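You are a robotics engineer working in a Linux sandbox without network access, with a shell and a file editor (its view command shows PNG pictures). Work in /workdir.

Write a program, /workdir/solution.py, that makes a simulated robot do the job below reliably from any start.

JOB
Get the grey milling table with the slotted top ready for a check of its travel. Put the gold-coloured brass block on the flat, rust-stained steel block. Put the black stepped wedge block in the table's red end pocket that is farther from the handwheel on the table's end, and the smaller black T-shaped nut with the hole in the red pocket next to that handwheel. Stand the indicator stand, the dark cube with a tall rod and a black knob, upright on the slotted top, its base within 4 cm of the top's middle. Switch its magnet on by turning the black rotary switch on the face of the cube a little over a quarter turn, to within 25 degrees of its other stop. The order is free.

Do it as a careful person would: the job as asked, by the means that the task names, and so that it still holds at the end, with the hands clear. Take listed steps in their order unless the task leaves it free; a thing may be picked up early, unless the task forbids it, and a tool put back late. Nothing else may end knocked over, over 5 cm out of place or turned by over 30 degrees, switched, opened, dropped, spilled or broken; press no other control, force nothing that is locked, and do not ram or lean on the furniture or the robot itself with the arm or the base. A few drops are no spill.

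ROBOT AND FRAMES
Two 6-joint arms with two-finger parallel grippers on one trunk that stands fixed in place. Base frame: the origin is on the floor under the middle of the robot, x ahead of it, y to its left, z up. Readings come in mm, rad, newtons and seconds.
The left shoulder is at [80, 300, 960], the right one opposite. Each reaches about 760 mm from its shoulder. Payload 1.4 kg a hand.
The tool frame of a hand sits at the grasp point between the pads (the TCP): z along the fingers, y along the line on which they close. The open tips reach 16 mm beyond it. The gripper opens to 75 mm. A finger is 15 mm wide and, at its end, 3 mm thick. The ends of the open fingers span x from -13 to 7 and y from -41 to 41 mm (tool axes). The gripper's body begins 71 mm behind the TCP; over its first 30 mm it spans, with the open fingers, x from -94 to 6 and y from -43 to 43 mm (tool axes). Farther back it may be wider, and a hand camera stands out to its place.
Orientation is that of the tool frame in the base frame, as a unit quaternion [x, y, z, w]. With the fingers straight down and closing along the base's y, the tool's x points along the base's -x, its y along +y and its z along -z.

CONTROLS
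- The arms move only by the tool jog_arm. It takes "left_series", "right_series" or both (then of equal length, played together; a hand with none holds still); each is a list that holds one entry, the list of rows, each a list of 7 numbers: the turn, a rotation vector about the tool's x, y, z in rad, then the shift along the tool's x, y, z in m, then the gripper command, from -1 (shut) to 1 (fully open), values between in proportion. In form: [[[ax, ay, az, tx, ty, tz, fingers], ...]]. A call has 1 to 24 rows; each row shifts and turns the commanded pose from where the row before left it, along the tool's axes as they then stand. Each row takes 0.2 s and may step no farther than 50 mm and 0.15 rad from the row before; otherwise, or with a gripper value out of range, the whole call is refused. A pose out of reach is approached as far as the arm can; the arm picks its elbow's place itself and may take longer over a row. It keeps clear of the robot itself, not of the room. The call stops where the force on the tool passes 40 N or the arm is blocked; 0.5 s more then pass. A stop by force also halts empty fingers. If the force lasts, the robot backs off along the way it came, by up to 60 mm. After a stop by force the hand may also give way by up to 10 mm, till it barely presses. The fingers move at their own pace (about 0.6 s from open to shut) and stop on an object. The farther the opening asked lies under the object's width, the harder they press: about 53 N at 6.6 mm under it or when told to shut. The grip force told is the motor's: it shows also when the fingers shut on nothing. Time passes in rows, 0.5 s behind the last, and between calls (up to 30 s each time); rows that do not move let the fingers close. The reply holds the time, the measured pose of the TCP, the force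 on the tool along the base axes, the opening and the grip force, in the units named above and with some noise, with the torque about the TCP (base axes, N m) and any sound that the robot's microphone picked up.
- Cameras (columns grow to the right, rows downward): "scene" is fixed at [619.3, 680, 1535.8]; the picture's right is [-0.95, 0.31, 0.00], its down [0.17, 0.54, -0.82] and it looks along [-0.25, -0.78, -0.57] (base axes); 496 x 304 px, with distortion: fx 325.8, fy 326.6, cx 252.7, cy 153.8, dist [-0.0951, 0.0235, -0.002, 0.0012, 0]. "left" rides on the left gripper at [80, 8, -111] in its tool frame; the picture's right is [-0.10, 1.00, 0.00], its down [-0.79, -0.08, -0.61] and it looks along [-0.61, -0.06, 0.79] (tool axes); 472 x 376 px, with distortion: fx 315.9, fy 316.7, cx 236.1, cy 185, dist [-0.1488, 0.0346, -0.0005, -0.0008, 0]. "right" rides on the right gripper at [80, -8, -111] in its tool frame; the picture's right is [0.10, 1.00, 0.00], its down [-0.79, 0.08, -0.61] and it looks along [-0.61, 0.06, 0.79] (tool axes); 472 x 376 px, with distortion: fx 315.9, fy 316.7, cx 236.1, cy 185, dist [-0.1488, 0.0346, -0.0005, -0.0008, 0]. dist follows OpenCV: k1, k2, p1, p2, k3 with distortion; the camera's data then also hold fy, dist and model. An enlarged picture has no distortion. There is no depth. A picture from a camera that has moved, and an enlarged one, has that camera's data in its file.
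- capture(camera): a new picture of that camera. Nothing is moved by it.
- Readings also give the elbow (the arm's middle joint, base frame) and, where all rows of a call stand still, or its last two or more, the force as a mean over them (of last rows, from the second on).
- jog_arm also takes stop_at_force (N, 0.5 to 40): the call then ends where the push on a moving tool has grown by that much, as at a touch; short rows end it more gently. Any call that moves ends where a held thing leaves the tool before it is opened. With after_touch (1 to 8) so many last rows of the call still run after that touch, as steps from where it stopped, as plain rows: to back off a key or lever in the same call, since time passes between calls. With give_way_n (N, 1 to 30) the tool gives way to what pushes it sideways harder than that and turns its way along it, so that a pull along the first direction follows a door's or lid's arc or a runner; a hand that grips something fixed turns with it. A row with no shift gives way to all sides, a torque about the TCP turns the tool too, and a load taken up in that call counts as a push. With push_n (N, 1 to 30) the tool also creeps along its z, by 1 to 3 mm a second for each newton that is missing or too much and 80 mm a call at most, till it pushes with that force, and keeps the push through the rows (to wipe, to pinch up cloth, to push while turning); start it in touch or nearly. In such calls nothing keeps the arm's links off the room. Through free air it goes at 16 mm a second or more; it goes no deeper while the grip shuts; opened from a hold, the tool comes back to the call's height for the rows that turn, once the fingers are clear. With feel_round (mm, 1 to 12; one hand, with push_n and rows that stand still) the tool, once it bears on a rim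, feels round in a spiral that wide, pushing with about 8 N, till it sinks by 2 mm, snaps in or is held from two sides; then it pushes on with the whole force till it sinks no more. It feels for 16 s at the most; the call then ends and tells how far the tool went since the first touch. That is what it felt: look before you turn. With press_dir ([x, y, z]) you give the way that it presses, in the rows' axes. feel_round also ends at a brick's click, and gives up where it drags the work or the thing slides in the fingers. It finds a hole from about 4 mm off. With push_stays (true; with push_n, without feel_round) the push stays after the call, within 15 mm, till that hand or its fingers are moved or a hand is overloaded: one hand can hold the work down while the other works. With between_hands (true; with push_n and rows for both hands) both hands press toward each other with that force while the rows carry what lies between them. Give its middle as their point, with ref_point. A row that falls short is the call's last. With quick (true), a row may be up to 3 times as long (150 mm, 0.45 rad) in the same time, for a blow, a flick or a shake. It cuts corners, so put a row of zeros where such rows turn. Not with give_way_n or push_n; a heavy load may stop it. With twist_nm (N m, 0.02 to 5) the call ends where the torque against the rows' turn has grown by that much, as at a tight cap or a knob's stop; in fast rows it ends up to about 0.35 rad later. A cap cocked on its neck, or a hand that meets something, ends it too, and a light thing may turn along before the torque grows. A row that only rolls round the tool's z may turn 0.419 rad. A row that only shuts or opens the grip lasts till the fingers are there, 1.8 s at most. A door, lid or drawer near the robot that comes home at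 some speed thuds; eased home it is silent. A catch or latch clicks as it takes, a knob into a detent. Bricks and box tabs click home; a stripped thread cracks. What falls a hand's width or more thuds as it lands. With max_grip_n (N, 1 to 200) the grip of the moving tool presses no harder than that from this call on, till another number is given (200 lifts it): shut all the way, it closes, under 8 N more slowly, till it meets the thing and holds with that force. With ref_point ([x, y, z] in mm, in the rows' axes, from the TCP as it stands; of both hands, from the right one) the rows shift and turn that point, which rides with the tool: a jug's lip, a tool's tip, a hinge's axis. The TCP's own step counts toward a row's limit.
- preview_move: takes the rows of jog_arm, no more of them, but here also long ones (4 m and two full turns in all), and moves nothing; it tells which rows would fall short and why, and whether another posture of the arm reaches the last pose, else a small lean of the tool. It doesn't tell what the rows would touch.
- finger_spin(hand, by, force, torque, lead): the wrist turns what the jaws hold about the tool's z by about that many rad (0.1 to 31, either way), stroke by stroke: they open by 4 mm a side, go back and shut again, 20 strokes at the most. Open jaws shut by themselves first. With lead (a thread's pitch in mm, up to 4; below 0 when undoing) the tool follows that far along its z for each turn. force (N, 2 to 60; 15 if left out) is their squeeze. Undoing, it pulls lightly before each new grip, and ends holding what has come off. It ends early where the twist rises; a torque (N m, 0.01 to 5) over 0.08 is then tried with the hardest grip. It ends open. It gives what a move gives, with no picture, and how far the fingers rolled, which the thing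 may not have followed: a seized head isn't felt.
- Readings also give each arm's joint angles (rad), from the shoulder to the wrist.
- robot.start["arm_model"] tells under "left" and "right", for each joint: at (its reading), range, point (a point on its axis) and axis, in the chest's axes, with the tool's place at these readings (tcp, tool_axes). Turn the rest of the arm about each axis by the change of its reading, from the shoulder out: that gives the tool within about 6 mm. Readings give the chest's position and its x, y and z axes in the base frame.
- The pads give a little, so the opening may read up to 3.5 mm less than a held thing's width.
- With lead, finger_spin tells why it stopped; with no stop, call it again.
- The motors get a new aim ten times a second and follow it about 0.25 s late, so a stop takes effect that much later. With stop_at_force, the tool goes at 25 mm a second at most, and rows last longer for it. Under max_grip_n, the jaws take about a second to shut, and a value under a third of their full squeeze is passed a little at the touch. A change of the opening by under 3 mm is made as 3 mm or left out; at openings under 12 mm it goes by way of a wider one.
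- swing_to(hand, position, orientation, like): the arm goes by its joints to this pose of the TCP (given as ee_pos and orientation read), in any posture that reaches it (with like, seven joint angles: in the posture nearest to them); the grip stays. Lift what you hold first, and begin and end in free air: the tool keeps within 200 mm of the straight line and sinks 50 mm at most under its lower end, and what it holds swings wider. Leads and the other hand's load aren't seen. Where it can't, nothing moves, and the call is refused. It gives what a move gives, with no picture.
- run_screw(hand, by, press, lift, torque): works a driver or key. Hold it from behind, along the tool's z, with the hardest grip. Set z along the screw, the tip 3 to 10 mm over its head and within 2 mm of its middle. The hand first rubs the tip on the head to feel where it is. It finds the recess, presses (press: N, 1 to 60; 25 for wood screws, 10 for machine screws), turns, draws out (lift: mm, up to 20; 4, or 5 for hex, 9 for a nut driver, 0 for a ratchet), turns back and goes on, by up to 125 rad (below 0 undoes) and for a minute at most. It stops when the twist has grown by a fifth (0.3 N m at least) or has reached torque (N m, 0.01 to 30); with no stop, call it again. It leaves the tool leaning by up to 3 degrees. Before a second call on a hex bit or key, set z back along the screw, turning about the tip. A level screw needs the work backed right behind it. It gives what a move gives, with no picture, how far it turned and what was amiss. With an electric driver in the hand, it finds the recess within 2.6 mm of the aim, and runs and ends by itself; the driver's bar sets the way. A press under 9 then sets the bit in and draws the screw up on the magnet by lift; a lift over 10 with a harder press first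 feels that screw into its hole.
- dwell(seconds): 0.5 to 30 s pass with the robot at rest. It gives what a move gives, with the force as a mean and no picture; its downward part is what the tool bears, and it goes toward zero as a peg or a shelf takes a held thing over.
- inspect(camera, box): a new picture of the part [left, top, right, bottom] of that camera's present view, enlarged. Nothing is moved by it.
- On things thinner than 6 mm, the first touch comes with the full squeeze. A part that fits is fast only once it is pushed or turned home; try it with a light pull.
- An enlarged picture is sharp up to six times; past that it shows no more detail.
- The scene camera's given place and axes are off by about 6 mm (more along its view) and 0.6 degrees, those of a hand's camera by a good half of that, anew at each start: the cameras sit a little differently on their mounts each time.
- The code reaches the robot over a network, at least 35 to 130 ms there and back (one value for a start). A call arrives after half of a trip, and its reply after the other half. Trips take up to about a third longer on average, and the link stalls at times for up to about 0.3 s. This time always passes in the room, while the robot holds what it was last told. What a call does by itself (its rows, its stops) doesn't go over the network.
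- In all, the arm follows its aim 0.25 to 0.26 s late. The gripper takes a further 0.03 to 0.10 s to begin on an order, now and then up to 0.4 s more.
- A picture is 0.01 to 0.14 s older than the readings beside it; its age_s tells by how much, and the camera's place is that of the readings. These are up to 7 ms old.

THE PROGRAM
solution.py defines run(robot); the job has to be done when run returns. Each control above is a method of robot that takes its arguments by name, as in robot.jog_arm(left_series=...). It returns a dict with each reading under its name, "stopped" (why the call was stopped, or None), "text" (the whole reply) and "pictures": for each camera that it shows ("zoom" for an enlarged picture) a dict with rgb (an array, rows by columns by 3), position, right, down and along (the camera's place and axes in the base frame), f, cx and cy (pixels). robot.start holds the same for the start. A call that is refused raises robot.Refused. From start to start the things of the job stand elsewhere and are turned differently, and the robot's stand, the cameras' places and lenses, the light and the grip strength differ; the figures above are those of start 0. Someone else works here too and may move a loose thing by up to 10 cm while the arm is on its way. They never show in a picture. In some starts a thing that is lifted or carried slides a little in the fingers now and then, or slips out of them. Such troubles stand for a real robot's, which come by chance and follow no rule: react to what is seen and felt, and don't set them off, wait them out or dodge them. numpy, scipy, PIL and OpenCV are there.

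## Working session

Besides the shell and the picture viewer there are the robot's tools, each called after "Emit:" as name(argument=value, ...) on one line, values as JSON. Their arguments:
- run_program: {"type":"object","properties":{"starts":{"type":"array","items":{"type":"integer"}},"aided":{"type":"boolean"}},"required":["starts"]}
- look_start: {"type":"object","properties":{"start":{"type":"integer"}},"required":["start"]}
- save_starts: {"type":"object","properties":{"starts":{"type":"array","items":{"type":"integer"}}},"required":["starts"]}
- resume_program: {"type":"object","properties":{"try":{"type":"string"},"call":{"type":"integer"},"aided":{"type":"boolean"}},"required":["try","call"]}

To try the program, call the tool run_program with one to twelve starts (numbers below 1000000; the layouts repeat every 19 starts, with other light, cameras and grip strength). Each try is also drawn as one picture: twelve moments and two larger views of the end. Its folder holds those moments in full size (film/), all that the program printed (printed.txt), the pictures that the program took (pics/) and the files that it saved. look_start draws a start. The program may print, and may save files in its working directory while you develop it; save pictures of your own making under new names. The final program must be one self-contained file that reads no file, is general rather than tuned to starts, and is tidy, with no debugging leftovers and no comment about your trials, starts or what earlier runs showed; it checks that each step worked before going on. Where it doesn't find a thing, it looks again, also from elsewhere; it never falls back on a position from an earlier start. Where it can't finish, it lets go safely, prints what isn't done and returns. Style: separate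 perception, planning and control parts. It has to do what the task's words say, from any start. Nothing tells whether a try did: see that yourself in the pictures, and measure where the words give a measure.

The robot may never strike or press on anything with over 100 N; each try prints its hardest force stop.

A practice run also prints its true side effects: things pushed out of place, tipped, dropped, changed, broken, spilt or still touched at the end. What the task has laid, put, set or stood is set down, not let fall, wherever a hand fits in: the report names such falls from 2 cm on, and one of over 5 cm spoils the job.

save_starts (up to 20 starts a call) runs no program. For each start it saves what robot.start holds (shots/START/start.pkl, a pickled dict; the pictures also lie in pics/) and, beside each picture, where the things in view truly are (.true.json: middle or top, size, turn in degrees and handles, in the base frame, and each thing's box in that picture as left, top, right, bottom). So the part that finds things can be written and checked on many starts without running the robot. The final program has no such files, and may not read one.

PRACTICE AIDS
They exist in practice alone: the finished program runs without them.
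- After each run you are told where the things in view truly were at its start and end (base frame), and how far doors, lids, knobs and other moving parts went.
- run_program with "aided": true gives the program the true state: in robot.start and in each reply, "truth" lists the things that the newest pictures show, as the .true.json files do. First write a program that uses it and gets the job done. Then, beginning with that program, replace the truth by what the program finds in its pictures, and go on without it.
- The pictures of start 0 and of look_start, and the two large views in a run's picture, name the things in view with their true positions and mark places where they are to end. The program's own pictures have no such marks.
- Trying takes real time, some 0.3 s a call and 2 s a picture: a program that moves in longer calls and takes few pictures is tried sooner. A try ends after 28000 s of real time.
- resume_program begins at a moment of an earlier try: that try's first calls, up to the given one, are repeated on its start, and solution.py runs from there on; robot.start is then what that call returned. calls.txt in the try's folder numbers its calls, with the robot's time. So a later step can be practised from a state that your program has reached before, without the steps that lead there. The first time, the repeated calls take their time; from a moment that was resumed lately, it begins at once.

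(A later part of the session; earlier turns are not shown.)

View /workdir/v/a.png

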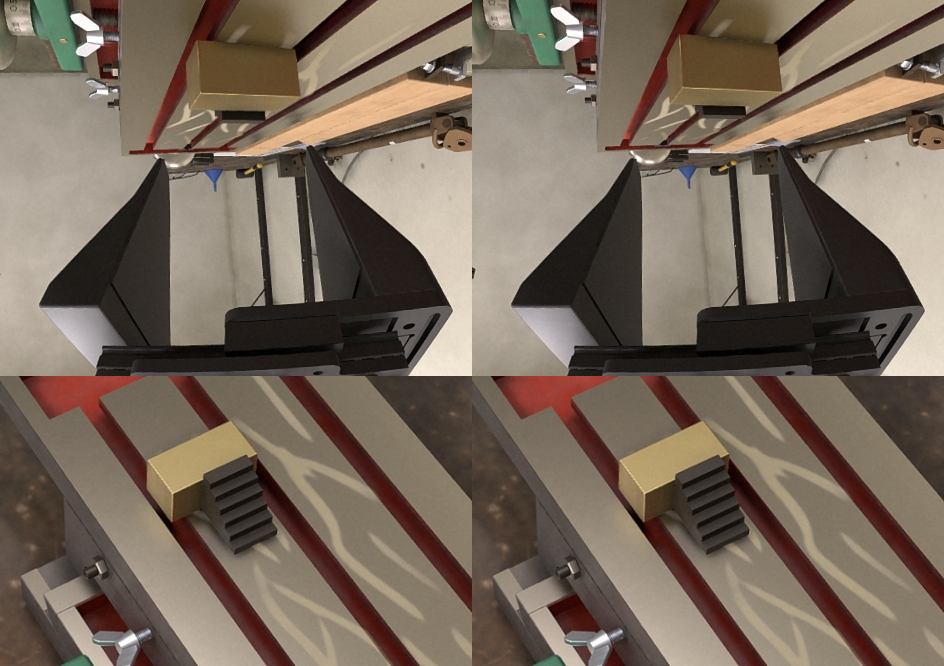

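```bash
cd /workdir/dev; wc -l p*.py; cat p9_job.py
```

```text
   102 p0_geom.py
    98 p1_shape.py
   221 p2_models.py
    93 p3_view.py
   171 p4_fit.py
   411 p5_find.py
   222 p6_arm.py
   284 p7_plan.py
   234 p8_hand.py
   599 p9_job.py
  2435 total


# ---------------------------------------------------------------- planning: where things go

POCKET_LIFT = POCKET_DEPTH + 20


def site_of(scene, thing):
    return Site(thing.foot, lift=POCKET_LIFT if scene.sunken(thing.foot) else Site.lift)


def in_pocket(scene, thing, pocket):
    x, y, _ = place(inverse(scene.table), thing.foot[:3, 3])
    return abs(x) < POCKET_HALF - 5 and pocket[0] + 6 < y < pocket[1] - 6 and scene.sunken(thing.foot)


def pocket_sites(scene, thing, pocket):
    sites = []
    for x, yaw, aslant in grid((0, -25, 25, -48, 48), (0, 90, 180, 270), (0, -10, 10, -20, 20)):
        foot = level_pose(x, np.mean(pocket), -POCKET_DEPTH, (yaw + aslant) * DEG)
        slack = np.ptp(pocket) - np.ptp(thing.corners(foot @ thing.rest)[:, 1])
        if slack > 4:
            sites.append(Site(scene.table @ foot, abs(x) / 80 + 12 / slack, POCKET_LIFT))
    return sites


def on_steel(scene, foot):
    x, y, z = place(inverse(scene.steel.frame), foot[:3, 3])
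    return abs(x) < 20 and abs(y) < 13 and abs(z - STEEL_HEIGHT) < 5


def steel_sites(scene):
    sites = []
    for yaw in np.arange(0, 360, 15) * DEG:
        foot = level_pose(0, 0, STEEL_HEIGHT, yaw)
        overhang = (np.abs(scene.brass.corners(foot @ scene.brass.rest)[:, :2]) - (35, 25)).max()
        sites.append(Site(scene.steel.frame @ foot, max(overhang + 6, 0) / 6))
    return sites


def stand_in_place(scene):
    offset = place(inverse(scene.table), scene.stand.foot[:3, 3]) - SLOTTED_MIDDLE
    return np.hypot(*offset[:2]) < (38 if scene.magnet_holds else 31) and abs(offset[2]) < 5


def stand_sites(scene, hands):
    """Places near the top's middle, turned so that a hand can work the switch."""
    offsets = [0 * X, *[20 * turn(Z * angle)[0] for angle in np.arange(0, 360, 45) * DEG]]
    feet = np.array([scene.table @ level_pose(*SLOTTED_MIDDLE + offset, yaw)
                     for offset in offsets for yaw in np.arange(0, 360, 10) * DEG])
    blocks = obstacles(scene, scene.stand)
    costs = np.min([switch_costs(hand.arm, feet, blocks).min(1) for hand in hands], 0).reshape(len(offsets), -1)
    costs = np.max([np.roll(costs, step, 1) for step in (-1, 0, 1)], 0).ravel()
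    costs += np.linalg.norm(place(inverse(scene.table), feet[:, :3, 3]) - SLOTTED_MIDDLE, axis=1) / 25
    return [Site(foot, cost) for foot, cost in zip(feet, costs) if np.isfinite(cost)]


def stopovers(scene, thing):
    """Free places on the top where a thing can be set down to be taken anew."""
    across = (0,) if thing is scene.stand else (-25.5, 25.5)
    sites = [Site(scene.table @ level_pose(x, y, 0, yaw), 1.0)
             for x, y, yaw in grid(across, np.arange(-130, 131, 65), np.arange(0, 360, 20) * DEG)]
    return vacant(thing, sites, loose_blocks(scene, thing))


def asides(scene, thing, goals):
    """Stopovers that leave the top's middle free; the nearer to the goals the better."""
    middle, goal = place(scene.table, SLOTTED_MIDDLE), np.mean([site.foot[:3, 3] for site in goals], 0)
    return [Site(site.foot, np.linalg.norm(site.foot[:3, 3] - goal) / 100) for site in stopovers(scene, thing)
            if np.linalg.norm(site.foot[:3, 3] - middle) > 110]


def loose_blocks(scene, *spared):
    return [block for other in scene.others(None) if other not in spared
            for block in blocks_of(other, other.frame, 6.0 if other is scene.stand else 2.0)]


def obstacles(scene, thing):
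    """All that is in the way but the thing."""
    return furniture(scene.table) + loose_blocks(scene, thing)


def travel_obstacles(scene, load):
    """The obstacles, the cluttered parts of the bench, and the places where things not yet found may be."""
    boxes = [((-150, 600, -100), (900, 1200, -20)), ((190, -300, -100), (900, 1200, 60))]
    for thing in scene.things:
        if thing.frame is None and thing is not load:
            boxes.append(((-150, 215, -100), (190, 600, 130)) if thing is scene.stand else
                         ((-150, 225, -100), (190, 600, -75)) if thing is scene.steel else
                         ((-85, -225, 0), (85, 225, 30)))
    return obstacles(scene, load) + [Block(scene.table, *box) for box in boxes]


def park_pose(hand):
    """Swung outward, clear of the bench and of the fixed camera's view."""
    outward = 1 if hand.side == "left" else -1
    return from_polar(hand.arm, (outward * 55 * DEG, 225, hand.nominal.base[2] + 130, 0, 25 * DEG, 0))


def way_aside(hand):
    """Polar waypoints up and back, and then to the parking pose; they need no knowledge of the bench."""
    start, parked = to_polar(hand.arm, hand.aim), to_polar(hand.arm, park_pose(hand))
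    raised = np.array([start[0], start[1] - 25, max(start[2], parked[2] - 60), 0, 15 * DEG, 0])
    return np.array([start, raised, [start[0], *parked[1:]], parked])


def way_to_lookout(hand):
    """Polar waypoints from the parking pose to one from which the hand's camera overlooks the bench."""
    parked = to_polar(hand.arm, park_pose(hand))
    high = np.array([parked[0], 200, parked[2] + 80, 0, 45 * DEG, 0])
    return np.array([parked, high, [-0.4 * parked[0], *high[1:]]])


def viewpoints(scene, hand, target, count):
    """Free, unlike poses from which the hand's camera looks at the target from well above."""
    random = np.random.default_rng(0)
    polar = to_polar(hand.arm, pose(target, FINGERS_DOWN)) * [1, 1, 1, 0, 0, 0]
    polar = polar + random.uniform((-0.6, -260, 0, -0.7, 0, 0), (0.6, -20, 0, 0.7, 0.9, 0), (3000, 6))
    polar[:, 2] = max(scene.table[2, 3], target[2]) + random.uniform(60, 150, len(polar))
    tools = from_polar(hand.arm, polar)
    cameras = tools @ hand.mount
    sight = np.einsum("nij,ni->nj", cameras[:, :3, :3], target - cameras[:, :3, 3])
    aside = np.linalg.norm(unit(sight) - unit(np.array([0, -0.25, 1])), axis=1)
    costs = 8 * aside + np.linalg.norm(sight, axis=1) / 150 + 2 * polar[:, 4]
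    joints, room = hand.arm.solve(tools)
    usable = np.flatnonzero((room > 0.2) & (aside < 0.4))
    usable = usable[clearance(hand.arm, joints[usable], hand_balls(FULL_OPENING), travel_obstacles(scene, None)) > 30]
    chosen = []
    for index in usable[np.argsort(costs[usable])]:
        if len(chosen) < count and all(np.linalg.norm(joints[index] - joints[other]) > 0.5 for other in chosen):
            chosen.append(index)
    return tools[chosen]


def lifting_way(scene, thing, origin):
    """The poses of the thing's foot by which it is lifted, first out from under what overhangs it."""
    rise = origin.lift + TABLE_HEIGHT * (thing is scene.stand and scene.level(origin.foot) < -50)
    shift = way_out(thing, origin.foot, rise, obstacles(scene, thing))
    sliding = [shifted(origin.foot, Z * 2), shifted(origin.foot, Z * 2 + shift)] if shift.any() else []
    return [*sliding, shifted(origin.foot, shift + Z * origin.lift)]


def heaving_commands(scene, hand, origin, site, most_rows):
    """The commands by which a hand takes up its heavy load, carries it well clear of all, and sets it down."""
    thing, tool, margin = hand.load, hand.grasp.tool, Z * 20
    rising = [foot @ tool for foot in (origin.foot, *lifting_way(scene, thing, origin))]
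    rising.append(shifted(rising[-1], margin))
    sinking = [shifted(site.foot @ tool, Z * site.lift + margin), site.foot @ tool]
    balls = np.vstack([hand_balls(hand.grasp.width), load_balls(thing, hand.held) + [0, 0, 0, 15]])
    path = plan_path(hand.arm, rising[-1], sinking[0], balls, travel_obstacles(scene, thing), True)
    carrying = straight_lines(rising, 4) + polar_line(hand.arm, path, 4) + straight_lines(sinking, 4)
    stages = (rising[:1], 0.0), (rising[:1] * 40, 1.0), (carrying, 1.0), (sinking[1:] * 40, 0.0)
    commands = thinned([command for tools, borne in stages for command in hand.commands_for(tools, borne)])
    if len(commands) > most_rows or not hand.reaches(commands):
        raise Failure(f"the {thing.name} cannot be carried there in one move")
    return commands


def has_paths(scene, thing, origin, leg):
    """Whether there are free paths to the grasp and on to the site."""
    hand, grasp = copy.copy(leg.hand), leg.grasp
    hand.load, hand.grasp, hand.opening = thing, grasp, grasp.width
    try:
        plan_path(hand.arm, hand.aim, approach(origin.foot @ grasp.taking, origin.lift)[0], hand_balls(grasp.opening),
                  travel_obstacles(scene, None), False)
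        if thing is scene.stand:
            heaving_commands(scene, hand, origin, leg.site, MOST_ROWS - 2)
        else:
            plan_path(hand.arm, lifting_way(scene, thing, origin)[-1] @ grasp.tool,
                      shifted(leg.site.foot, Z * leg.site.lift) @ grasp.tool, hand.balls(),
                      travel_obstacles(scene, thing), True)
    except Failure:
        return False
    return True


def next_leg(scene, hands, thing, goals, spare):
    origin = site_of(scene, thing)
    goals = vacant(thing, goals, loose_blocks(scene, thing, scene.steel))
    legs = plan_legs(thing, hands, origin, goals, stopovers(scene, thing), obstacles(scene, thing), spare)
    return next((leg for leg in legs[:3] + legs[3:30:3] if has_paths(scene, thing, origin, leg)), None)


# ---------------------------------------------------------------- control: moving, looking and searching

class Moved(Failure):
    """A thing is not where the plan took it to be; its new place is known."""


class Worker:
    """The robot's skills: free moves, looks, taking, setting down and turning the switch."""

    def __init__(self, robot):
        self.scene = Scene(robot)
        self.hands = [Hand(robot, side) for side in ("left", "right")]
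        self.parked, self.calibrated = set(), set()

    def route(self, hand, tool, jaws):
        hand.withdraw()
        balls = hand.balls() if jaws is None else np.vstack([hand.balls(), hand_balls(jaws)])
        waypoints = plan_path(hand.arm, hand.aim, tool, balls, travel_obstacles(self.scene, hand.load), bool(hand.load))
        hand.jaws = hand.jaws if jaws is None else jaws
        hand.travel(waypoints, 22 if hand.load else 30)

    def park(self, hand):
        if hand in self.parked:
            return
        if self.scene.table is None:
            hand.jaws = FULL_OPENING
            hand.travel(way_aside(hand), 30)
        else:
            self.route(hand, park_pose(hand), FULL_OPENING)
        if hand.miss(hand.aim) > 15:
            hand.realign()
        self.parked.add(hand)

    def park_both(self):
        for hand in self.hands:
            self.park(hand)

    def go(self, hand, tool, jaws=None):
        """Takes the hand there by a free path, with the other hand out of the way."""
        for other in self.hands:
            if other is not hand:
                self.park(other)
        self.parked.discard(hand)
        self.route(hand, tool, jaws)

    def overlook(self, hand):
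        """A picture of the bench from the parked hand's camera."""
        way = way_to_lookout(hand)
        self.parked.discard(hand)
        hand.travel(way, 30)
        view = hand.picture()
        hand.travel(way[::-1], 30)
        self.parked.add(hand)
        return view

    def find_table(self):
        """Finds it with the fixed camera; where that fails, a hand's camera shows it where to look."""
        for hand in (None, *self.hands):
            self.scene.table = self.scene.camera.find_table(hand and self.overlook(hand))
            if self.scene.table is not None:
                return
        raise Failure("the milling table was not found")

    def calibrate(self, hand):
        """Looks at the table from two poses before the hand comes near anything."""
        ends, seen = place(self.scene.table, [(0, 150, 0), (0, -150, 0)]), 0
        for tool in viewpoints(self.scene, hand, ends[np.linalg.norm(ends - hand.arm.base, axis=1).argmin()], 6):
            self.go(hand, tool, FULL_OPENING)
            seen += hand.look(self.scene)[1]
            if seen == 2:
                return self.calibrated.add(hand)
        raise Failure(f"the {hand.side} camera does not make out the table")

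    def watch(self, hand, thing, tolerance):
        """Looks at the thing again; it has to be about where it was."""
        before = thing.frame
        view = hand.look_at(self.scene, thing)
        change = difference(thing.frame, before)
        if np.linalg.norm(change[:3]) > tolerance or np.linalg.norm(change[3:]) > 9 * DEG:
            raise Moved(f"the {thing.name} has moved")
        return view

    def look_over(self, thing, areas):
        """Searches the areas with the hands' cameras; only a sure sighting counts."""
        for area in areas:
            middle = area.frame[:3, 3]
            hand = min(self.hands, key=lambda hand: np.linalg.norm(hand.arm.base - middle))
            if hand not in self.calibrated:
                self.calibrate(hand)
            for tool in viewpoints(self.scene, hand, middle, 1):
                self.go(hand, tool, FULL_OPENING)
                sighting = best_sighting(self.scene, hand.look(self.scene)[0], thing, thing.rests, area)
                if sighting.quality > SURE:
                    return sighting
        return NOTHING

    def scan(self, thing, areas):
        """Searches the areas with the fixed camera."""
        self.park_both()
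        return self.scene.search(thing, areas)

    def survey(self):
        """Checks that the things are where they were last seen, and searches for those that are not."""
        scene = self.scene
        self.park_both()
        scene.pictures = {}
        if scene.table is None:
            self.find_table()
        last = {thing: thing.foot for thing in scene.others(None)}
        for thing in last:
            scene.confirm(thing)
        lost = {thing: NOTHING for thing in scene.things if thing.frame is None}
        for search, kind in ((self.scan, 0), (self.look_over, 0), (self.scan, 1), (self.look_over, 1)):
            for thing in [thing for thing in lost if lost[thing].quality < SURE]:
                areas = scene.areas(thing)[kind]
                if thing in last:
                    areas.sort(key=lambda area: np.linalg.norm(area.frame[:3, 3] - last[thing][:3, 3]))
                lost[thing] = better(lost[thing], search(thing, areas))
                if lost[thing].quality > (SURE if kind else LIKELY):
                    thing.frame, thing.rest = lost[thing].frame, lost[thing].rest
        scene.misses.update({thing: [] for thing in lost if thing.frame is None})

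    # Taking and setting down

    def take(self, hand, thing, grasp):
        lift = site_of(self.scene, thing).lift
        self.go(hand, approach(thing.foot @ grasp.taking, lift)[0], grasp.opening)
        self.watch(hand, thing, 12)
        off, above = approach(thing.foot @ grasp.taking, lift)
        hand.settle(off, 4)
        hand.way_back = [above, off]
        hand.line(above)
        self.watch(hand, thing, 6)
        hand.line(thing.foot @ grasp.taking)
        hand.settle(thing.foot @ grasp.taking)
        thing.frame = thing.foot @ level_pose(0, 0, 0, grasp.skew) @ thing.rest
        hand.set_jaws(0)
        if abs(hand.opening - grasp.width) > 8:
            hand.set_jaws(grasp.opening)
            grasp.grip.cost += 1
            raise Failure(f"the grip on the {thing.name} missed")
        offset = place(inverse(thing.foot @ grasp.tool), hand.tool[:3, 3]) * [1, 0, 1]
        hand.load, hand.grasp = thing, Grasp(grasp.tool @ pose(offset), grasp.grip, hand.opening + 0.7, grasp.opening)

    def check_load(self, hand):
        if hand.load and hand.opening < 5:
            thing, hand.load, hand.borne = hand.load, None, 0.0
            raise Failure(f"the {thing.name} slipped out")

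    def lift(self, hand):
        thing = hand.load
        tools = [foot @ hand.grasp.tool for foot in lifting_way(self.scene, thing, site_of(self.scene, thing))]
        thing.frame, hand.way_back = None, tools[-1:]
        thing.rest, hand.grasp.tool = thing.next_rest, shifted(hand.grasp.tool, Z * thing.depth(thing.rest))
        hand.follow([hand.aim] * int(1 + thing.weight), borne=1.0)
        for tool in tools:
            hand.line(tool, 10 if tool is tools[-1] else 4)
            self.check_load(hand)
            hand.settle(tool, 4)
        hand.way_back = []

    def lower(self, hand, site):
        """Lowers the load on to the site; tells whether it got all the way down."""
        tool = site.foot @ hand.grasp.tool
        hand.way_back = [shifted(tool, Z * site.lift)]
        hand.settle(hand.way_back[0], 2)
        hand.line(shifted(tool, Z * 4), 6)
        if hand.tool[2, 3] > tool[2, 3] + 12:
            return False
        hand.settle(shifted(tool, Z * 4), 2.5)
        hand.follow([shifted(tool, Z * z) for z in np.linspace(2, -4, 3 + int(hand.load.weight))], borne=0.0)
        self.check_load(hand)
        return hand.tool[2, 3] < tool[2, 3] + 8

    def release(self, hand, site):
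        """Opens the jaws as far as there is room, and backs away."""
        thing, tool = hand.load, site.foot @ hand.grasp.tool
        roomy = [opening for opening in (hand.grasp.opening, hand.grasp.width + 10)
                 if gaps(tool[None], hand_balls(opening), obstacles(self.scene, thing))[0] > 0]
        thing.frame, hand.load = site.foot @ thing.rest, None
        hand.trim, hand.way_back = np.zeros(6), list(approach(tool, site.lift)[::-1])
        hand.set_jaws(max([*roomy, hand.grasp.release]))
        if hand.opening < hand.jaws - 2:
            hand.set_jaws(hand.opening)
        hand.withdraw()

    def set_down(self, hand, site):
        scene, thing = self.scene, hand.load
        self.go(hand, shifted(site.foot, Z * site.lift) @ hand.grasp.tool)
        for _ in range(3):
            self.check_load(hand)
            if scene.steel.frame is not None and on_steel(scene, site.foot):
                on_top = inverse(scene.steel.frame) @ site.foot
                hand.look_at(scene, scene.steel)
                site = Site(scene.steel.frame @ on_top)
            else:
                hand.look(scene)
            if self.lower(hand, site):
                self.release(hand, site)
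                return hand.look_at(scene, thing)
            hand.withdraw()
        raise Failure(f"the {thing.name} does not go all the way down")

    def heave(self, hand, site):
        """Carries the stand in one slow move: under its weight the arm hangs too far below its command to halt."""
        scene, thing = self.scene, hand.load
        try:
            commands = heaving_commands(scene, hand, site_of(scene, thing), site, MOST_ROWS)
        except Failure:
            hand.posture = hand.joints
            hand.grasp.grip.cost += 1
            raise
        thing.frame, hand.way_back = None, []
        hand.send(commands, stop_at_force=40)
        self.check_load(hand)
        reached = hand.tool @ inverse(hand.grasp.tool)
        self.release(hand, Site(level_pose(*reached[:2, 3], site.foot[2, 3], yaw_of(reached))))
        self.survey()

    def put_aside(self, hand):
        """Sets the load down at the nearest free place on the top; if there is none, where it is."""
        scene, sites = self.scene, stopovers(self.scene, hand.load)
        tools = [shifted(site.foot, Z * site.lift) @ hand.grasp.tool for site in sites]
        costs = site_costs(hand.arm, hand.load, [hand.grasp], sites, obstacles(scene, hand.load), False)[0]
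        costs += [np.linalg.norm(difference(tool, hand.aim) / np.repeat([100, 1], 3)) for tool in tools]
        if np.isfinite(costs.min()):
            with suppress(Failure):
                self.go(hand, tools[costs.argmin()])
                hand.look(scene)
                hand.settle(tools[costs.argmin()], 2)
        self.let_go(hand)

    def let_go(self, hand):
        """Lowers the load, if there is one, until it rests on something, and leaves it there."""
        if not hand.load:
            return
        while hand.tool[2, 3] < hand.aim[2, 3] + 10 and self.scene.level(hand.aim) > -TABLE_HEIGHT - 15:
            hand.follow(straight_line(hand.aim, shifted(hand.aim, -Z * 10), 5), borne=0.0)
        self.release(hand, Site(hand.tool @ inverse(hand.grasp.tool)))

    # The switch

    def look_at_switch(self, hand):
        """Brings the stand's pose up to date, and the switch's angle if its blade shows clearly."""
        stand = self.scene.stand
        turned, frame, support = fit_switch(self.watch(hand, stand, 10), stand.frame)
        if support > LIKELY:
            stand.frame = frame
            self.scene.note_switch(turned)

    def turn_switch(self, hand, grasp):
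        scene = self.scene

        def tool(back=0.0, more=0.0):
            return blade_pose(scene.stand.frame, scene.switch_turned + more) @ grasp @ pose(-Z * back)

        self.go(hand, tool(35), 50)
        self.look_at_switch(hand)
        hand.way_back = [tool(35)]
        hand.line(tool(18))
        self.look_at_switch(hand)
        hand.set_jaws(SWITCH_OPENING)
        hand.settle(tool(18), 2.5)
        hand.line(tool(), 4)
        hand.settle(tool())
        hand.set_jaws(0)
        for part in [0.0] + [(SWITCH_TRAVEL - scene.switch_turned) / 4] * 4:
            if part:
                hand.follow([tool(more=angle) for angle in np.linspace(0, part, 7)[1:]])
                hand.settle(tool(more=part), 3)
            if not 4 < hand.opening < 16 or hand.miss(tool(more=part)) > 12:
                raise Failure("the jaws do not hold the switch")
            scene.note_switch(scene.switch_turned + part)
            hand.way_back = [tool(30)]
        scene.switch_felt = True
        hand.set_jaws(SWITCH_OPENING)
        hand.withdraw()
        hand.set_jaws(50)
        self.look_at_switch(hand)
        if not scene.switched_on:
            raise Failure("the switch did not stay at its stop")


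# ---------------------------------------------------------------- control: the job

@dataclass
class Step:
    words: str
    needs: list        # the things that have to be found for it; the first is the one to be worked on
    done: object
    goals: object = None


class Job:
    MOST_FAILURES, MOST_ROUNDS = 12, 60

    def __init__(self, robot):
        self.worker = Worker(robot)
        self.scene = scene = self.worker.scene
        nut, wedge, brass, stand = scene.nut, scene.wedge, scene.brass, scene.stand
        self.steps = [
            Step("the nut in the pocket next to the handwheel", [nut],
                 lambda: in_pocket(scene, nut, NEAR_POCKET), lambda: pocket_sites(scene, nut, NEAR_POCKET)),
            Step("the wedge in the pocket farther from the handwheel", [wedge],
                 lambda: in_pocket(scene, wedge, FAR_POCKET), lambda: pocket_sites(scene, wedge, FAR_POCKET)),
            Step("the brass block on the steel block", [brass, scene.steel],
                 lambda: on_steel(scene, brass.foot), lambda: steel_sites(scene)),
            Step("the stand in the middle of the top", [stand],
                 lambda: stand_in_place(scene), lambda: stand_sites(scene, self.worker.hands)),
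            Step("the magnet switched on", [stand], lambda: scene.switched_on)]

    def open_steps(self):
        return [step for step in self.steps if any(thing.frame is None for thing in step.needs) or not step.done()]

    def bring(self, thing, goals, spare):
        """Does one leg of the thing's way, if there is one."""
        worker = self.worker
        if thing is self.scene.stand and self.scene.magnet_holds:
            return False
        leg = next_leg(self.scene, worker.hands, thing, goals, spare)
        if leg and leg.hand not in worker.calibrated:
            worker.calibrate(leg.hand)
        elif leg:
            worker.take(leg.hand, thing, leg.grasp)
            if thing is self.scene.stand:
                worker.heave(leg.hand, leg.site)
            else:
                worker.lift(leg.hand)
                worker.set_down(leg.hand, leg.site)
        return leg is not None

    def switch_on(self, spare):
        """Turns the switch; where no hand reaches it, the stand is set anew."""
        worker, scene = self.worker, self.scene
        costs = np.array([switch_costs(hand.arm, scene.stand.frame[None], obstacles(scene, scene.stand))[0]
                          for hand in worker.hands])
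        if not np.isfinite(costs.min()):
            return self.bring(scene.stand, stand_sites(scene, worker.hands), spare)
        which, tilt = np.unravel_index(costs.argmin(), costs.shape)
        if worker.hands[which] in worker.calibrated:
            worker.turn_switch(worker.hands[which], switch_grasp(SWITCH_TILTS[tilt]))
        else:
            worker.calibrate(worker.hands[which])
        return True

    def try_step(self, step, spare):
        if step.goals is None:
            return stand_in_place(self.scene) and self.switch_on(spare)
        return self.bring(step.needs[0], step.goals(), spare)

    def make_room(self, step, spare):
        """Takes the step's thing away from the top's middle, so that the stand can go there first."""
        scene, thing = self.scene, step.needs[0]
        near = abs(place(inverse(scene.table), thing.foot[:3, 3])[1]) < 100 and abs(scene.level(thing.foot)) < 5
        return near and self.bring(thing, asides(scene, thing, step.goals()), spare)

    def advance(self):
        """Does one part of the first open step that can be worked on; the stand comes last."""
        steps = [step for step in self.open_steps() if all(thing.frame is not None for thing in step.needs)]
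        early = [step for step in steps if step.needs[0] is not self.scene.stand]
        attempts = [*[partial(attempt, step) for attempt in (self.try_step, self.make_room) for step in early],
                    *[partial(self.try_step, step) for step in steps[len(early):]]]
        if not any(attempt(spare) for attempt in attempts for spare in (28, 10)):
            raise Failure("no open step can be worked on")

    def recover(self):
        """Frees the hands and takes them clear of their work."""
        for hand in self.worker.hands:
            if hand.load:
                hand.set_jaws(0)
                if hand.opening < 5:
                    hand.load, hand.borne = None, 0.0
            elif hand.jaws < hand.opening - 3:
                hand.set_jaws(hand.opening + 10)
            if hand.load is self.scene.stand:
                hand.borne = 0.0
                self.worker.let_go(hand)
            hand.withdraw()
            if hand.load:
                self.worker.put_aside(hand)

    def give_up(self):
        """Sets down what is held, at a free place if it can, and parks the hands."""
        worker = self.worker
        for action in (self.recover, *[partial(skill, hand) for skill in (worker.let_go, worker.park)
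                                       for hand in worker.hands]):
            with suppress(*SETBACKS):
                action()

    def work(self):
        """Goes on until a survey finds all steps done; after a failure it frees the hands and surveys first."""
        failures, surveyed = 0, False
        for _ in range(self.MOST_ROUNDS):
            try:
                if not surveyed or not self.open_steps():
                    self.recover()
                    self.worker.survey()
                    surveyed = True
                    if not self.open_steps():
                        return
                self.advance()
            except Moved as failure:
                print(f"Planning anew: {failure}.")
            except SETBACKS as failure:
                print(f"Looking anew: {failure}.")
                failures, surveyed = failures + 1, False
                if failures == self.MOST_FAILURES:
                    break
        self.give_up()


def run(robot):
    job = Job(robot)
    job.work()
    for step in job.open_steps():
        print(f"Not done: {step.words}.")
```

```bash
cd /workdir/dev; cat p7_plan.py p8_hand.py
```

```text
# ---------------------------------------------------------------- planning: paths

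POLAR_SCALE = np.array([450, 1, 1, 150, 150, 150])     # makes the polar coordinates about millimetres
PATH_GAP, AMPLE_GAP, LEAST_ROOM = 10.0, 32.0, 0.09


def lattice_route(shape, start, goal, nodes, tolls):
    """The cheapest way between two cells of a lattice, as indices of its nodes."""
    cells = grid(*map(np.arange, shape))
    usable = np.flatnonzero(np.isfinite(tolls))
    pairs = usable[KDTree(cells[usable]).query_pairs(1.8, output_type="ndarray")]
    costs = np.linalg.norm(np.subtract(*nodes[pairs.T]) * POLAR_SCALE, axis=1) * tolls[pairs].mean(1) + 1e-3
    start, goal = (np.ravel_multi_index(cell, shape) for cell in (start, goal))
    totals, before = dijkstra(csr_matrix((costs, pairs.T), (len(nodes),) * 2), False, start, True)
    if not np.isfinite(totals[goal]):
        raise Failure("there is no free path")
    route = [goal]
    while route[0] != start:
        route.insert(0, before[route[0]])
    return route, totals[route]


def plan_path(arm, start, goal, balls, blocks, carrying):
    """Polar waypoints of a free path. A load keeps its attitude and stays as low as it can."""
    ends = np.array([start, goal])
    end_joints, end_room = arm.solve(ends)
    end_gaps, least_room = clearance(arm, end_joints, balls, blocks), min(LEAST_ROOM / 2, end_room.min() - 0.01)
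    first, last = to_polar(arm, start), to_polar(arm, goal)

    def tolls(polar):
        """The cost of a millimetre at each pose; infinite where it is not free."""
        tools = from_polar(arm, polar)
        joints, room = arm.solve(tools)
        gap = np.full(len(polar), -np.inf)
        gap[room > least_room] = clearance(arm, joints[room > least_room], balls, blocks)
        away = np.linalg.norm(tools[:, None, :3, 3] - ends[:, :3, 3], axis=2)
        needed = np.minimum((end_gaps - 1 + 0.1 * np.maximum(away - 25, 0)).min(1), PATH_GAP)
        toll = (1 + 12 * np.maximum(1 - gap / AMPLE_GAP, 0) ** 2 + np.maximum(1 - room / 0.2, 0)
                + carrying * (polar[:, 2] - min(first[2], last[2])) / 150)
        return np.where(gap > needed, toll, np.inf)

    def straight(a, b):
        length = np.linalg.norm((b - a) * POLAR_SCALE)
        return length, tolls(np.linspace(a, b, int(length / 10) + 3))

    length, direct = straight(first, last)
    if direct.max() <= max(direct[0], direct[-1]) + 0.1 and direct.mean() < 2.5:
        return np.array([first, last])
    steps = int(length / 28) + 2
    axes = np.arange(-2, steps + 3) / steps, np.arange(-5, 2) * 24, np.arange(9) * 17, (-0.2, 0, 0.2)
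    cells = grid(*axes)
    nodes = first + cells[:, :1] * (last - first) + np.pad(cells[:, 1:], ((0, 0), (1, 2)))
    route, totals = lattice_route(tuple(map(len, axes)), (2, 5, 0, 1), (steps + 2, 5, 0, 1), nodes,
                                  np.concatenate([tolls(part) for part in np.array_split(nodes, steps // 2)]))
    kept = [0]
    while kept[-1] < len(route) - 1:
        for ahead in range(len(route) - 1, kept[-1], -1):
            length, along = straight(nodes[route[kept[-1]]], nodes[route[ahead]])
            if length * along.mean() <= totals[ahead] - totals[kept[-1]]:
                break
        kept.append(ahead)
    return nodes[route][kept]


def paced(waypoints, scale, stride):
    """Points along the straight pieces, at most stride apart and closer together near both ends."""
    marks = np.r_[0, np.cumsum(np.linalg.norm(np.diff(waypoints, axis=0) * scale, axis=1) + 1e-6)]
    pace = np.ones(int(np.ceil(marks[-1] / stride + 1.5)))
    for index, slow in enumerate((0.35, 0.7)[:len(pace) // 2]):
        pace[index] = pace[-1 - index] = slow
    along = np.cumsum(pace) / pace.sum() * marks[-1]
    return np.stack([np.interp(along, marks, column) for column in np.transpose(waypoints)], 1)


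def straight_line(start, goal, stride):
    change = difference(goal, start)
    return [nudged(start, step) for step in paced(np.array([0 * change, change]), np.repeat([1, 200], 3), stride)]


def straight_lines(poses, stride):
    return [step for start, goal in zip(poses, poses[1:]) for step in straight_line(start, goal, stride)]


def polar_line(arm, waypoints, stride):
    return list(from_polar(arm, paced(waypoints, [480, 1, 1, 260, 260, 260], stride)))


MOST_ROWS = 24


def row_share(change):
    """The change of a pose, as a share of what one row may do."""
    return max(np.linalg.norm(change[:3]) / 49.5, np.linalg.norm(change[3:]) / 0.149)


def thinned(poses):
    """As few of the poses after the first as rows can follow without cutting corners."""
    def is_row(first, last):
        ends = np.array([difference(poses[index], poses[first]) for index in range(first + 1, last + 1)])
        aside = np.linalg.norm(np.cross(ends[:, :3], unit(ends[-1, :3])), axis=1)
        return row_share(ends[-1]) < 1 and aside.max() < 8

    kept = [0]
    for index in range(2, len(poses)):
        if not is_row(kept[-1], index):
            kept.append(index - 1)
    return [poses[index] for index in (*kept[1:], -1)]


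# ---------------------------------------------------------------- planning: grasps and placements

@dataclass
class Grasp:
    tool: np.ndarray       # in the frame of the thing's foot, while it is held
    grip: Grip
    width: float
    opening: float         # of the jaws on their way to it
    cost: float = 0.0
    skew: float = 0.0      # by how much the closing jaws turn the thing

    @property
    def taking(self):
        """The tool before the jaws close."""
        return level_pose(0, 0, 0, self.skew) @ self.tool

    @property
    def release(self):
        return self.width + 4


@dataclass
class Site:
    """A place where a thing is taken up or set down."""
    foot: np.ndarray
    cost: float = 0.0
    lift: float = 25.0     # the height to which the thing is raised there


def grasps_of(thing, rest, spare, skews=(0,)):
    """All ways to take the thing in that rest, with level jaws that open by spare more than it is wide."""
    grasps, guarded = [], blocks_of(thing, rest, 2.0)[1:]
    for grip in thing.grips:
        axis, centre = rest[:3, :3] @ grip.axis, place(rest, grip.centre)
        if abs(axis[2]) > 0.1 or grip.lowest > centre[2]:
            continue
        for side, tilt in grid((-1, 1), thing.tilts):
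            rotation = tool_axes(np.arctan2(axis[1], axis[0]) + side * np.pi / 2, tilt)
            tool = pose(centre - rotation[:, 2] * (TIP - grip.depth), rotation)
            tips = place(tool, [(x, 0, TIP) for x in FINGER_CUTS[0, 1:3]])[:, 2].min()
            tool = shifted(tool, Z * max(grip.lowest - tips, 0))
            cost = grip.cost + ((tilt - thing.tilts[0]) / np.ptp(thing.tilts) * 2.5 - 1) ** 2
            if not guarded or gaps(tool[None], hand_balls(grip.width), guarded)[0] > 0:
                grasps += [Grasp(tool, grip, grip.width, min(grip.width + spare + 30 * abs(skew), FULL_OPENING),
                                 cost + 15 * abs(skew), skew) for skew in skews]
    return grasps


def approach(tool, lift):
    """The two poses by way of which the open hand comes to a grasp and leaves it: farther off, and just above."""
    above = shifted(tool, np.multiply.outer(lift - 19, Z))
    return shifted(above, Z * 8 - tool[..., :3, 2] * 32), above


def reach_costs(arm, tools, balls, blocks):
    """For each tool pose, how awkward it is; infinite where it is out of reach or touches something."""
    joints, room = arm.solve(tools)
    costs, within = np.full(room.shape, np.inf), room > LEAST_ROOM
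    if within.any():
        gap = clearance(arm, joints[within], balls, blocks)
        cramped = (np.maximum(0.3 - room[within], 0) / 0.15) ** 2 + np.maximum(1 - gap / 4, 0) ** 2
        costs[within] = np.where(gap > 0, cramped, np.inf)
    return costs


def strain_costs(arm, tools, weight):
    """For each tool pose, how hard it is for the arm to hold up that weight there."""
    joints, room = arm.solve(tools)
    droop = weight * (arm.levers(joints, np.zeros(3)) ** 2 / STIFFNESS).sum(-1)
    return (np.maximum(droop - 175, 0) / 12) ** 2 + (np.maximum(0.3 - room, 0) * weight / 1.2) ** 2


def site_costs(arm, thing, grasps, sites, blocks, taking):
    """For each grasp and site, the cost of taking the thing up there, or of setting it down."""
    tools = np.array([grasp.taking if taking else grasp.tool for grasp in grasps])
    tools, lifts = np.array([site.foot for site in sites]) @ tools[:, None], np.array([site.lift for site in sites])
    raised = shifted(tools, np.outer(lifts, Z))
    stages = (tools, 1.0), (raised, 0.3), (approach(tools, lifts)[0], 0.3)
    openings = np.array([grasp.opening if taking else grasp.release for grasp in grasps])
    costs = strain_costs(arm, raised, thing.weight) + [0 if taking else site.cost for site in sites]
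    for opening in set(openings):
        for stage, weight in stages:
            possible = np.isfinite(costs) & (openings == opening)[:, None]
            costs[possible] += weight * reach_costs(arm, stage[possible], hand_balls(opening), blocks)
    return costs


def vacant(thing, sites, blocks):
    """The sites at which the thing would touch none of the blocks."""
    feet = np.reshape([site.foot for site in sites], (-1, 4, 4))
    return [site for site, gap in zip(sites, gaps(feet, load_balls(thing, thing.rest), blocks)) if gap > 3]


@dataclass
class Leg:
    """One hand takes the thing with one grasp and sets it down at the site."""
    hand: object
    grasp: Grasp
    site: Site
    cost: float


LEG_COST = 4.0


def plan_legs(thing, hands, origin, goals, stopovers, blocks, spare):
    """First legs of the ways to bring the thing to a goal in up to three legs, the best first."""
    def taking(hand, grasps, sites):
        costs = site_costs(hand.arm, thing, grasps, sites, blocks, True)
        return LEG_COST + np.c_[[grasp.cost for grasp in grasps]] + costs

    def setting(hand, grasps, sites):
        return site_costs(hand.arm, thing, grasps, sites, blocks, False)

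    def legs_to(sites, remaining):
        for hand in hands:
            costs = taking(hand, first, [origin])[:, 0]
            usable = [index for index in np.argsort(costs)[:60] if np.isfinite(costs[index])]
            if usable:
                totals = costs[usable, None] + setting(hand, [first[i] for i in usable], sites) + remaining
                yield from (Leg(hand, first[i], sites[row.argmin()], row.min()) for i, row in zip(usable, totals))

    if not goals:
        return []
    first = grasps_of(thing, thing.rest, spare, np.multiply(thing.skews, DEG))
    later = grasps_of(thing, thing.next_rest, spare)
    legs = list(legs_to(goals, 0))
    if stopovers and legs and min(leg.cost for leg in legs) > 2.5 * LEG_COST:
        retaking = np.array([taking(hand, later, stopovers) for hand in hands])
        stopping = np.array([setting(hand, later, stopovers) for hand in hands])
        ending = np.array([setting(hand, later, goals).min(1) for hand in hands])
        remaining = np.full(len(stopovers), np.inf)
        for _ in range(2):
            remaining = (retaking + np.minimum(ending, (stopping + remaining).min(2))[..., None]).min((0, 1))
        legs += legs_to(stopovers, remaining)
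    return sorted([leg for leg in legs if np.isfinite(leg.cost)], key=lambda leg: leg.cost)


def way_out(thing, foot, lift, blocks):
    """The shortest level shift after which the thing can be lifted without touching the blocks."""
    balls = load_balls(thing, thing.rest)
    shifts = [reach * turn(Z * angle)[0] for reach in (0, 15, 30, 45, 60) for angle in np.arange(0, 360, 30) * DEG]
    heights = np.arange(8 + thing.depth(thing.rest), lift + 8, 6)
    start = gaps(shifted(foot, Z * 4)[None], balls, blocks)[0]
    for shift in shifts:
        sliding = gaps(np.array([shifted(foot, Z * 4 + part * shift) for part in np.linspace(0, 1, 6)]), balls, blocks)
        rising = gaps(np.array([shifted(foot, shift + Z * z) for z in heights]), balls, blocks)
        if sliding.min() > min(start, 3) - 0.5 and rising.min() > (6 if shift.any() else 1):
            return shift
    raise Failure(f"the {thing.name} is hemmed in")


# ---------------------------------------------------------------- planning: the switch

SWITCH_TILTS = np.array([20, 26, 32, 38]) * DEG
SWITCH_OPENING = 23.0


def switch_grasp(tilt):
    """The tool in the blade's frame: the jaws across the blade, the hand raised toward its upper end."""
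    rotation = turn(-X * tilt) @ np.c_[Y, -X, Z]
    foremost = place(pose(rotation=rotation), [(x, 0, TIP) for x in FINGER_CUTS[0, 1:3]])
    corner = foremost[foremost[:, 2].argmax()]
    return pose([0, 2, -BLADE_FOOT - 0.5] - corner, rotation)


def switch_costs(arm, stands, blocks):
    """For each pose of the stand and each tilt, the cost of turning the switch through."""
    blades = np.array([blade_pose(np.eye(4), turned) for turned in np.linspace(0, SWITCH_TRAVEL, 5)])
    tools = stands[:, None, None] @ blades @ np.array([switch_grasp(tilt) for tilt in SWITCH_TILTS])[:, None]
    tools = np.concatenate([tools, tools[:, :, [0, -1]] @ pose(-Z * 30)], 2)
    costs = reach_costs(arm, tools, hand_balls(SWITCH_OPENING), blocks)
    return costs.max(2) + costs.mean(2) + SWITCH_TILTS


# ---------------------------------------------------------------- control: one hand

class Calibration:
    """A Kalman filter for the difference between a hand's read pose and its true one.

    The errors are those of the arm's foot, of its joint readings, and a rest that belongs to the posture.
    """
    PRIOR = spreads([12] * 3, [0.6 * DEG] * 3, [2 * DEG] * 6, [1.3] * 3, [0.3 * DEG] * 3)

    def __init__(self, nominal):
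        self.nominal = nominal
        self.errors, self.covariance = np.zeros(18), self.PRIOR.copy()
        self.posture = np.zeros(6)

    @property
    def arm(self):
        return self.nominal.corrected(self.errors[:12])

    def true_pose(self, reading, change=0.0):
        errors = self.errors + change
        return nudged(self.nominal.corrected(errors[:12]).forward(self.nominal.solve(reading)[0]), errors[12:])

    def joints_for(self, tool):
        """The joint readings at which the tool truly has that pose."""
        return self.arm.solve(nudged(tool, -self.errors[12:]))[0]

    def move_to(self, reading):
        """The part that belongs to the posture fades as the arm leaves it."""
        posture = self.nominal.solve(reading)[0]
        kept = np.repeat([1, np.exp(-np.linalg.norm(posture - self.posture) / 0.8 - 0.03)], [12, 6])
        self.errors = self.errors * kept
        self.covariance = self.covariance * np.outer(kept, kept) + self.PRIOR * (1 - kept ** 2)
        self.posture = posture

    def slopes(self, reading, mount):
        frame, steps = self.true_pose(reading) @ mount, np.sqrt(self.PRIOR) / 100
        return np.stack([difference(self.true_pose(reading, step) @ mount, frame) / step.sum() for step in steps], 1)

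    def doubt(self, reading, mount):
        """The covariance of the pose of something that is mounted on the tool."""
        slopes = self.slopes(reading, mount)
        return slopes @ self.covariance @ slopes.T

    def learn(self, reading, mount, fit):
        slopes, doubt = self.slopes(reading, mount), self.doubt(reading, mount)
        gain = self.covariance @ slopes.T @ np.linalg.inv(doubt)
        self.errors = self.errors + gain @ fit.parameters[:6]
        self.covariance = self.covariance - gain @ (doubt - fit.covariance[:6, :6]) @ gain.T


class Hand:
    """Moves one hand to true poses, and corrects its readings by what its camera sees."""

    def __init__(self, robot, side):
        self.robot, self.side = robot, side
        self.nominal = Arm(robot.start, side)
        self.calibration = Calibration(self.nominal)
        self.take_readings(robot.start)
        self.rest_here()
        self.jaws = self.opening
        self.mount = inverse(self.reading) @ View(robot.start["pictures"][side]).told
        self.mount_measured = False
        self.load, self.grasp = None, None
        self.borne = 0.0       # the share of the load's weight that the commands allow for
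        self.way_back = []     # the poses by which the hand gets clear of its work

    @property
    def arm(self):
        return self.calibration.arm

    @property
    def tool(self):
        return self.calibration.true_pose(self.reading)

    @property
    def aim(self):
        return self.calibration.true_pose(self.nominal.forward(self.posture))

    @property
    def held(self):
        """The load's pose in the tool's frame."""
        return inverse(self.grasp.tool) @ self.load.rest

    def take_readings(self, reply):
        rotation = Rotation.from_quat(reply[f"{self.side}_orientation"]).as_matrix()
        self.reading = pose(reply[f"{self.side}_ee_pos"], rotation)
        self.joints, self.told_joints = self.nominal.solve(self.reading)[0], reply[f"{self.side}_joint angles"]
        self.opening = reply[f"{self.side}_opening"]

    def rest_here(self):
        self.command, self.posture = self.reading, self.joints
        self.sense, self.trim = np.zeros((2, 6))     # each joint's last direction, and its learnt lead

    def reaches(self, commands):
        """Whether no command lies farther beyond the joints' limits than the present one."""
        room = self.nominal.solve(np.array([self.command, *commands]))[1]
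        return room.min() > min(room[0], 0) - 0.02

    def rows_for(self, commands):
        rows, fingers = [], float(np.clip(2 * self.jaws / FULL_OPENING - 1, -1, 1))
        for command in commands:
            change = difference(command, self.command)
            count = int(row_share(change)) + 1
            for _ in range(count):
                step = inverse(self.command) @ nudged(self.command, change / count)
                rows.append([*turn_vector(step).tolist(), *(step[:3, 3] / 1000).tolist(), fingers])
                self.command = nudged(self.command, change / count)
        return rows

    def realign(self):
        """Sets the robot's commanded pose, which is not known after a stop, so that the hand stays where it is."""
        self.rest_here()
        self.command = self.nominal.forward(self.posture + self.sag())
        with suppress(self.robot.Refused):
            self.take_readings(self.robot.swing_to(
                hand=self.side, position=self.command[:3, 3].tolist(), like=list(self.told_joints),
                orientation=Rotation.from_matrix(self.command[:3, :3]).as_quat().tolist()))

    def halt(self, reason):
        self.realign()
        raise Failure(f"a move of the {self.side} hand failed ({reason})")

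    def send(self, commands, **options):
        if not self.reaches(commands):
            self.posture = self.joints
            raise Failure(f"a pose is out of the {self.side} hand's reach")
        rows = self.rows_for(commands)
        for first in range(0, len(rows), MOST_ROWS):
            try:
                reply = self.robot.jog_arm(**{f"{self.side}_series": [rows[first:first + MOST_ROWS]]}, **options)
            except self.robot.Refused as refusal:
                self.halt(refusal)
            self.take_readings(reply)
            if reply["stopped"]:
                self.halt(reply["stopped"])
        if self.miss(self.aim) > 50:
            self.halt("it ended far from its aim")

    def miss(self, tool):
        """How far the hand is from that pose, in about millimetres at its fingers."""
        return np.linalg.norm(difference(tool, self.tool) * np.repeat([1, 50], 3))

    def sag(self):
        """By how much each joint's command has to lead for the weight of the load."""
        if not self.load:
            return np.zeros(6)
        levers = self.nominal.levers(self.posture, place(self.held, self.load.filling.mean(0)))
        return levers * self.borne * self.load.weight / STIFFNESS

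    def commands_for(self, tools, borne=None):
        """The commands that lead through the poses, while the share of the load that is borne goes to borne."""
        commands, shares = [], np.linspace(self.borne, self.borne if borne is None else borne, len(tools) + 1)
        for tool, self.borne in zip(tools, shares[1:]):
            posture = self.calibration.joints_for(tool)
            self.sense = np.clip(self.sense + (posture - self.posture) / (0.15 * DEG), -1, 1)
            self.posture = posture
            commands.append(self.nominal.forward(posture + PLAY * self.sense + self.trim + self.sag()))
        return commands

    def follow(self, tools, borne=None, **options):
        self.send(self.commands_for(tools, borne), **options)

    def line(self, tool, stride=10.0, **options):
        self.follow(straight_line(self.aim, tool, stride), **options)

    def travel(self, waypoints, stride):
        self.trim = self.trim / 2
        self.follow(polar_line(self.arm, waypoints, stride))

    def settle(self, tool, tolerance=1.5):
        """Leads the commands, within a gentle limit, until the tool is truly there."""
        for _ in range(3):
            if self.miss(tool) < tolerance:
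                return
            short, limit = self.posture - self.joints, 2 * PLAY + 0.5 * np.abs(self.sag())
            self.trim = np.clip(self.trim + short * np.where(short * self.sense > 0, 0.8, 0.4), -limit, limit)
            self.posture = self.joints
            self.follow([tool])

    def set_jaws(self, opening):
        self.jaws = opening
        self.send([self.command])

    def withdraw(self):
        way, self.way_back = self.way_back, []
        if way:
            self.follow(straight_lines([self.aim, *way], 10), borne=1.0 if self.load else 0.0)

    def balls(self):
        balls = hand_balls(self.opening)
        return np.vstack([balls, load_balls(self.load, self.held)]) if self.load else balls

    def picture(self):
        """The camera's view, at the pose that the calibration expects."""
        view = View(self.robot.capture(camera=self.side)["pictures"][self.side])
        if not self.mount_measured and not self.load:
            mount = measure_mount(view, self.reading, self.opening)
            self.mount, self.mount_measured = self.mount if mount is None else mount, mount is not None
        self.calibration.move_to(self.reading)
        view.pose, view.fixtures = self.tool @ self.mount, hand_fixtures(self.mount, self.opening)
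        if self.load:
            held = fit_load(view, self.load, self.held, self.mount)
            if held is not None:
                self.grasp.tool = self.load.rest @ inverse(held)
            view.fixtures.append((self.load.shape, inverse(self.mount) @ self.held))
        return view

    def doubt(self):
        return self.calibration.doubt(self.reading, self.mount)

    def learn(self, view, fit):
        self.calibration.learn(self.reading, self.mount, fit)
        view.pose = self.tool @ self.mount

    def look(self, scene):
        """Takes a picture and corrects the calibration by the table; tells whether the table showed."""
        view = self.picture()
        fit = fit_camera(view, self.doubt(), scene.table, scene.shapes())
        if fit:
            self.learn(view, fit)
        return view, fit is not None

    def look_at(self, scene, thing):
        """Takes a picture and brings the thing's pose up to date from it."""
        view, _ = self.look(scene)
        fit, sighting = find_again(scene, view, self.doubt(), thing)
        if sighting.quality < LIKELY:
            scene.misses[thing].append(thing.foot[:3, 3])
            raise Failure(f"the {thing.name} is not where it was")
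        self.learn(view, fit)
        thing.frame, thing.rest = sighting.frame, sighting.rest
        return view
```

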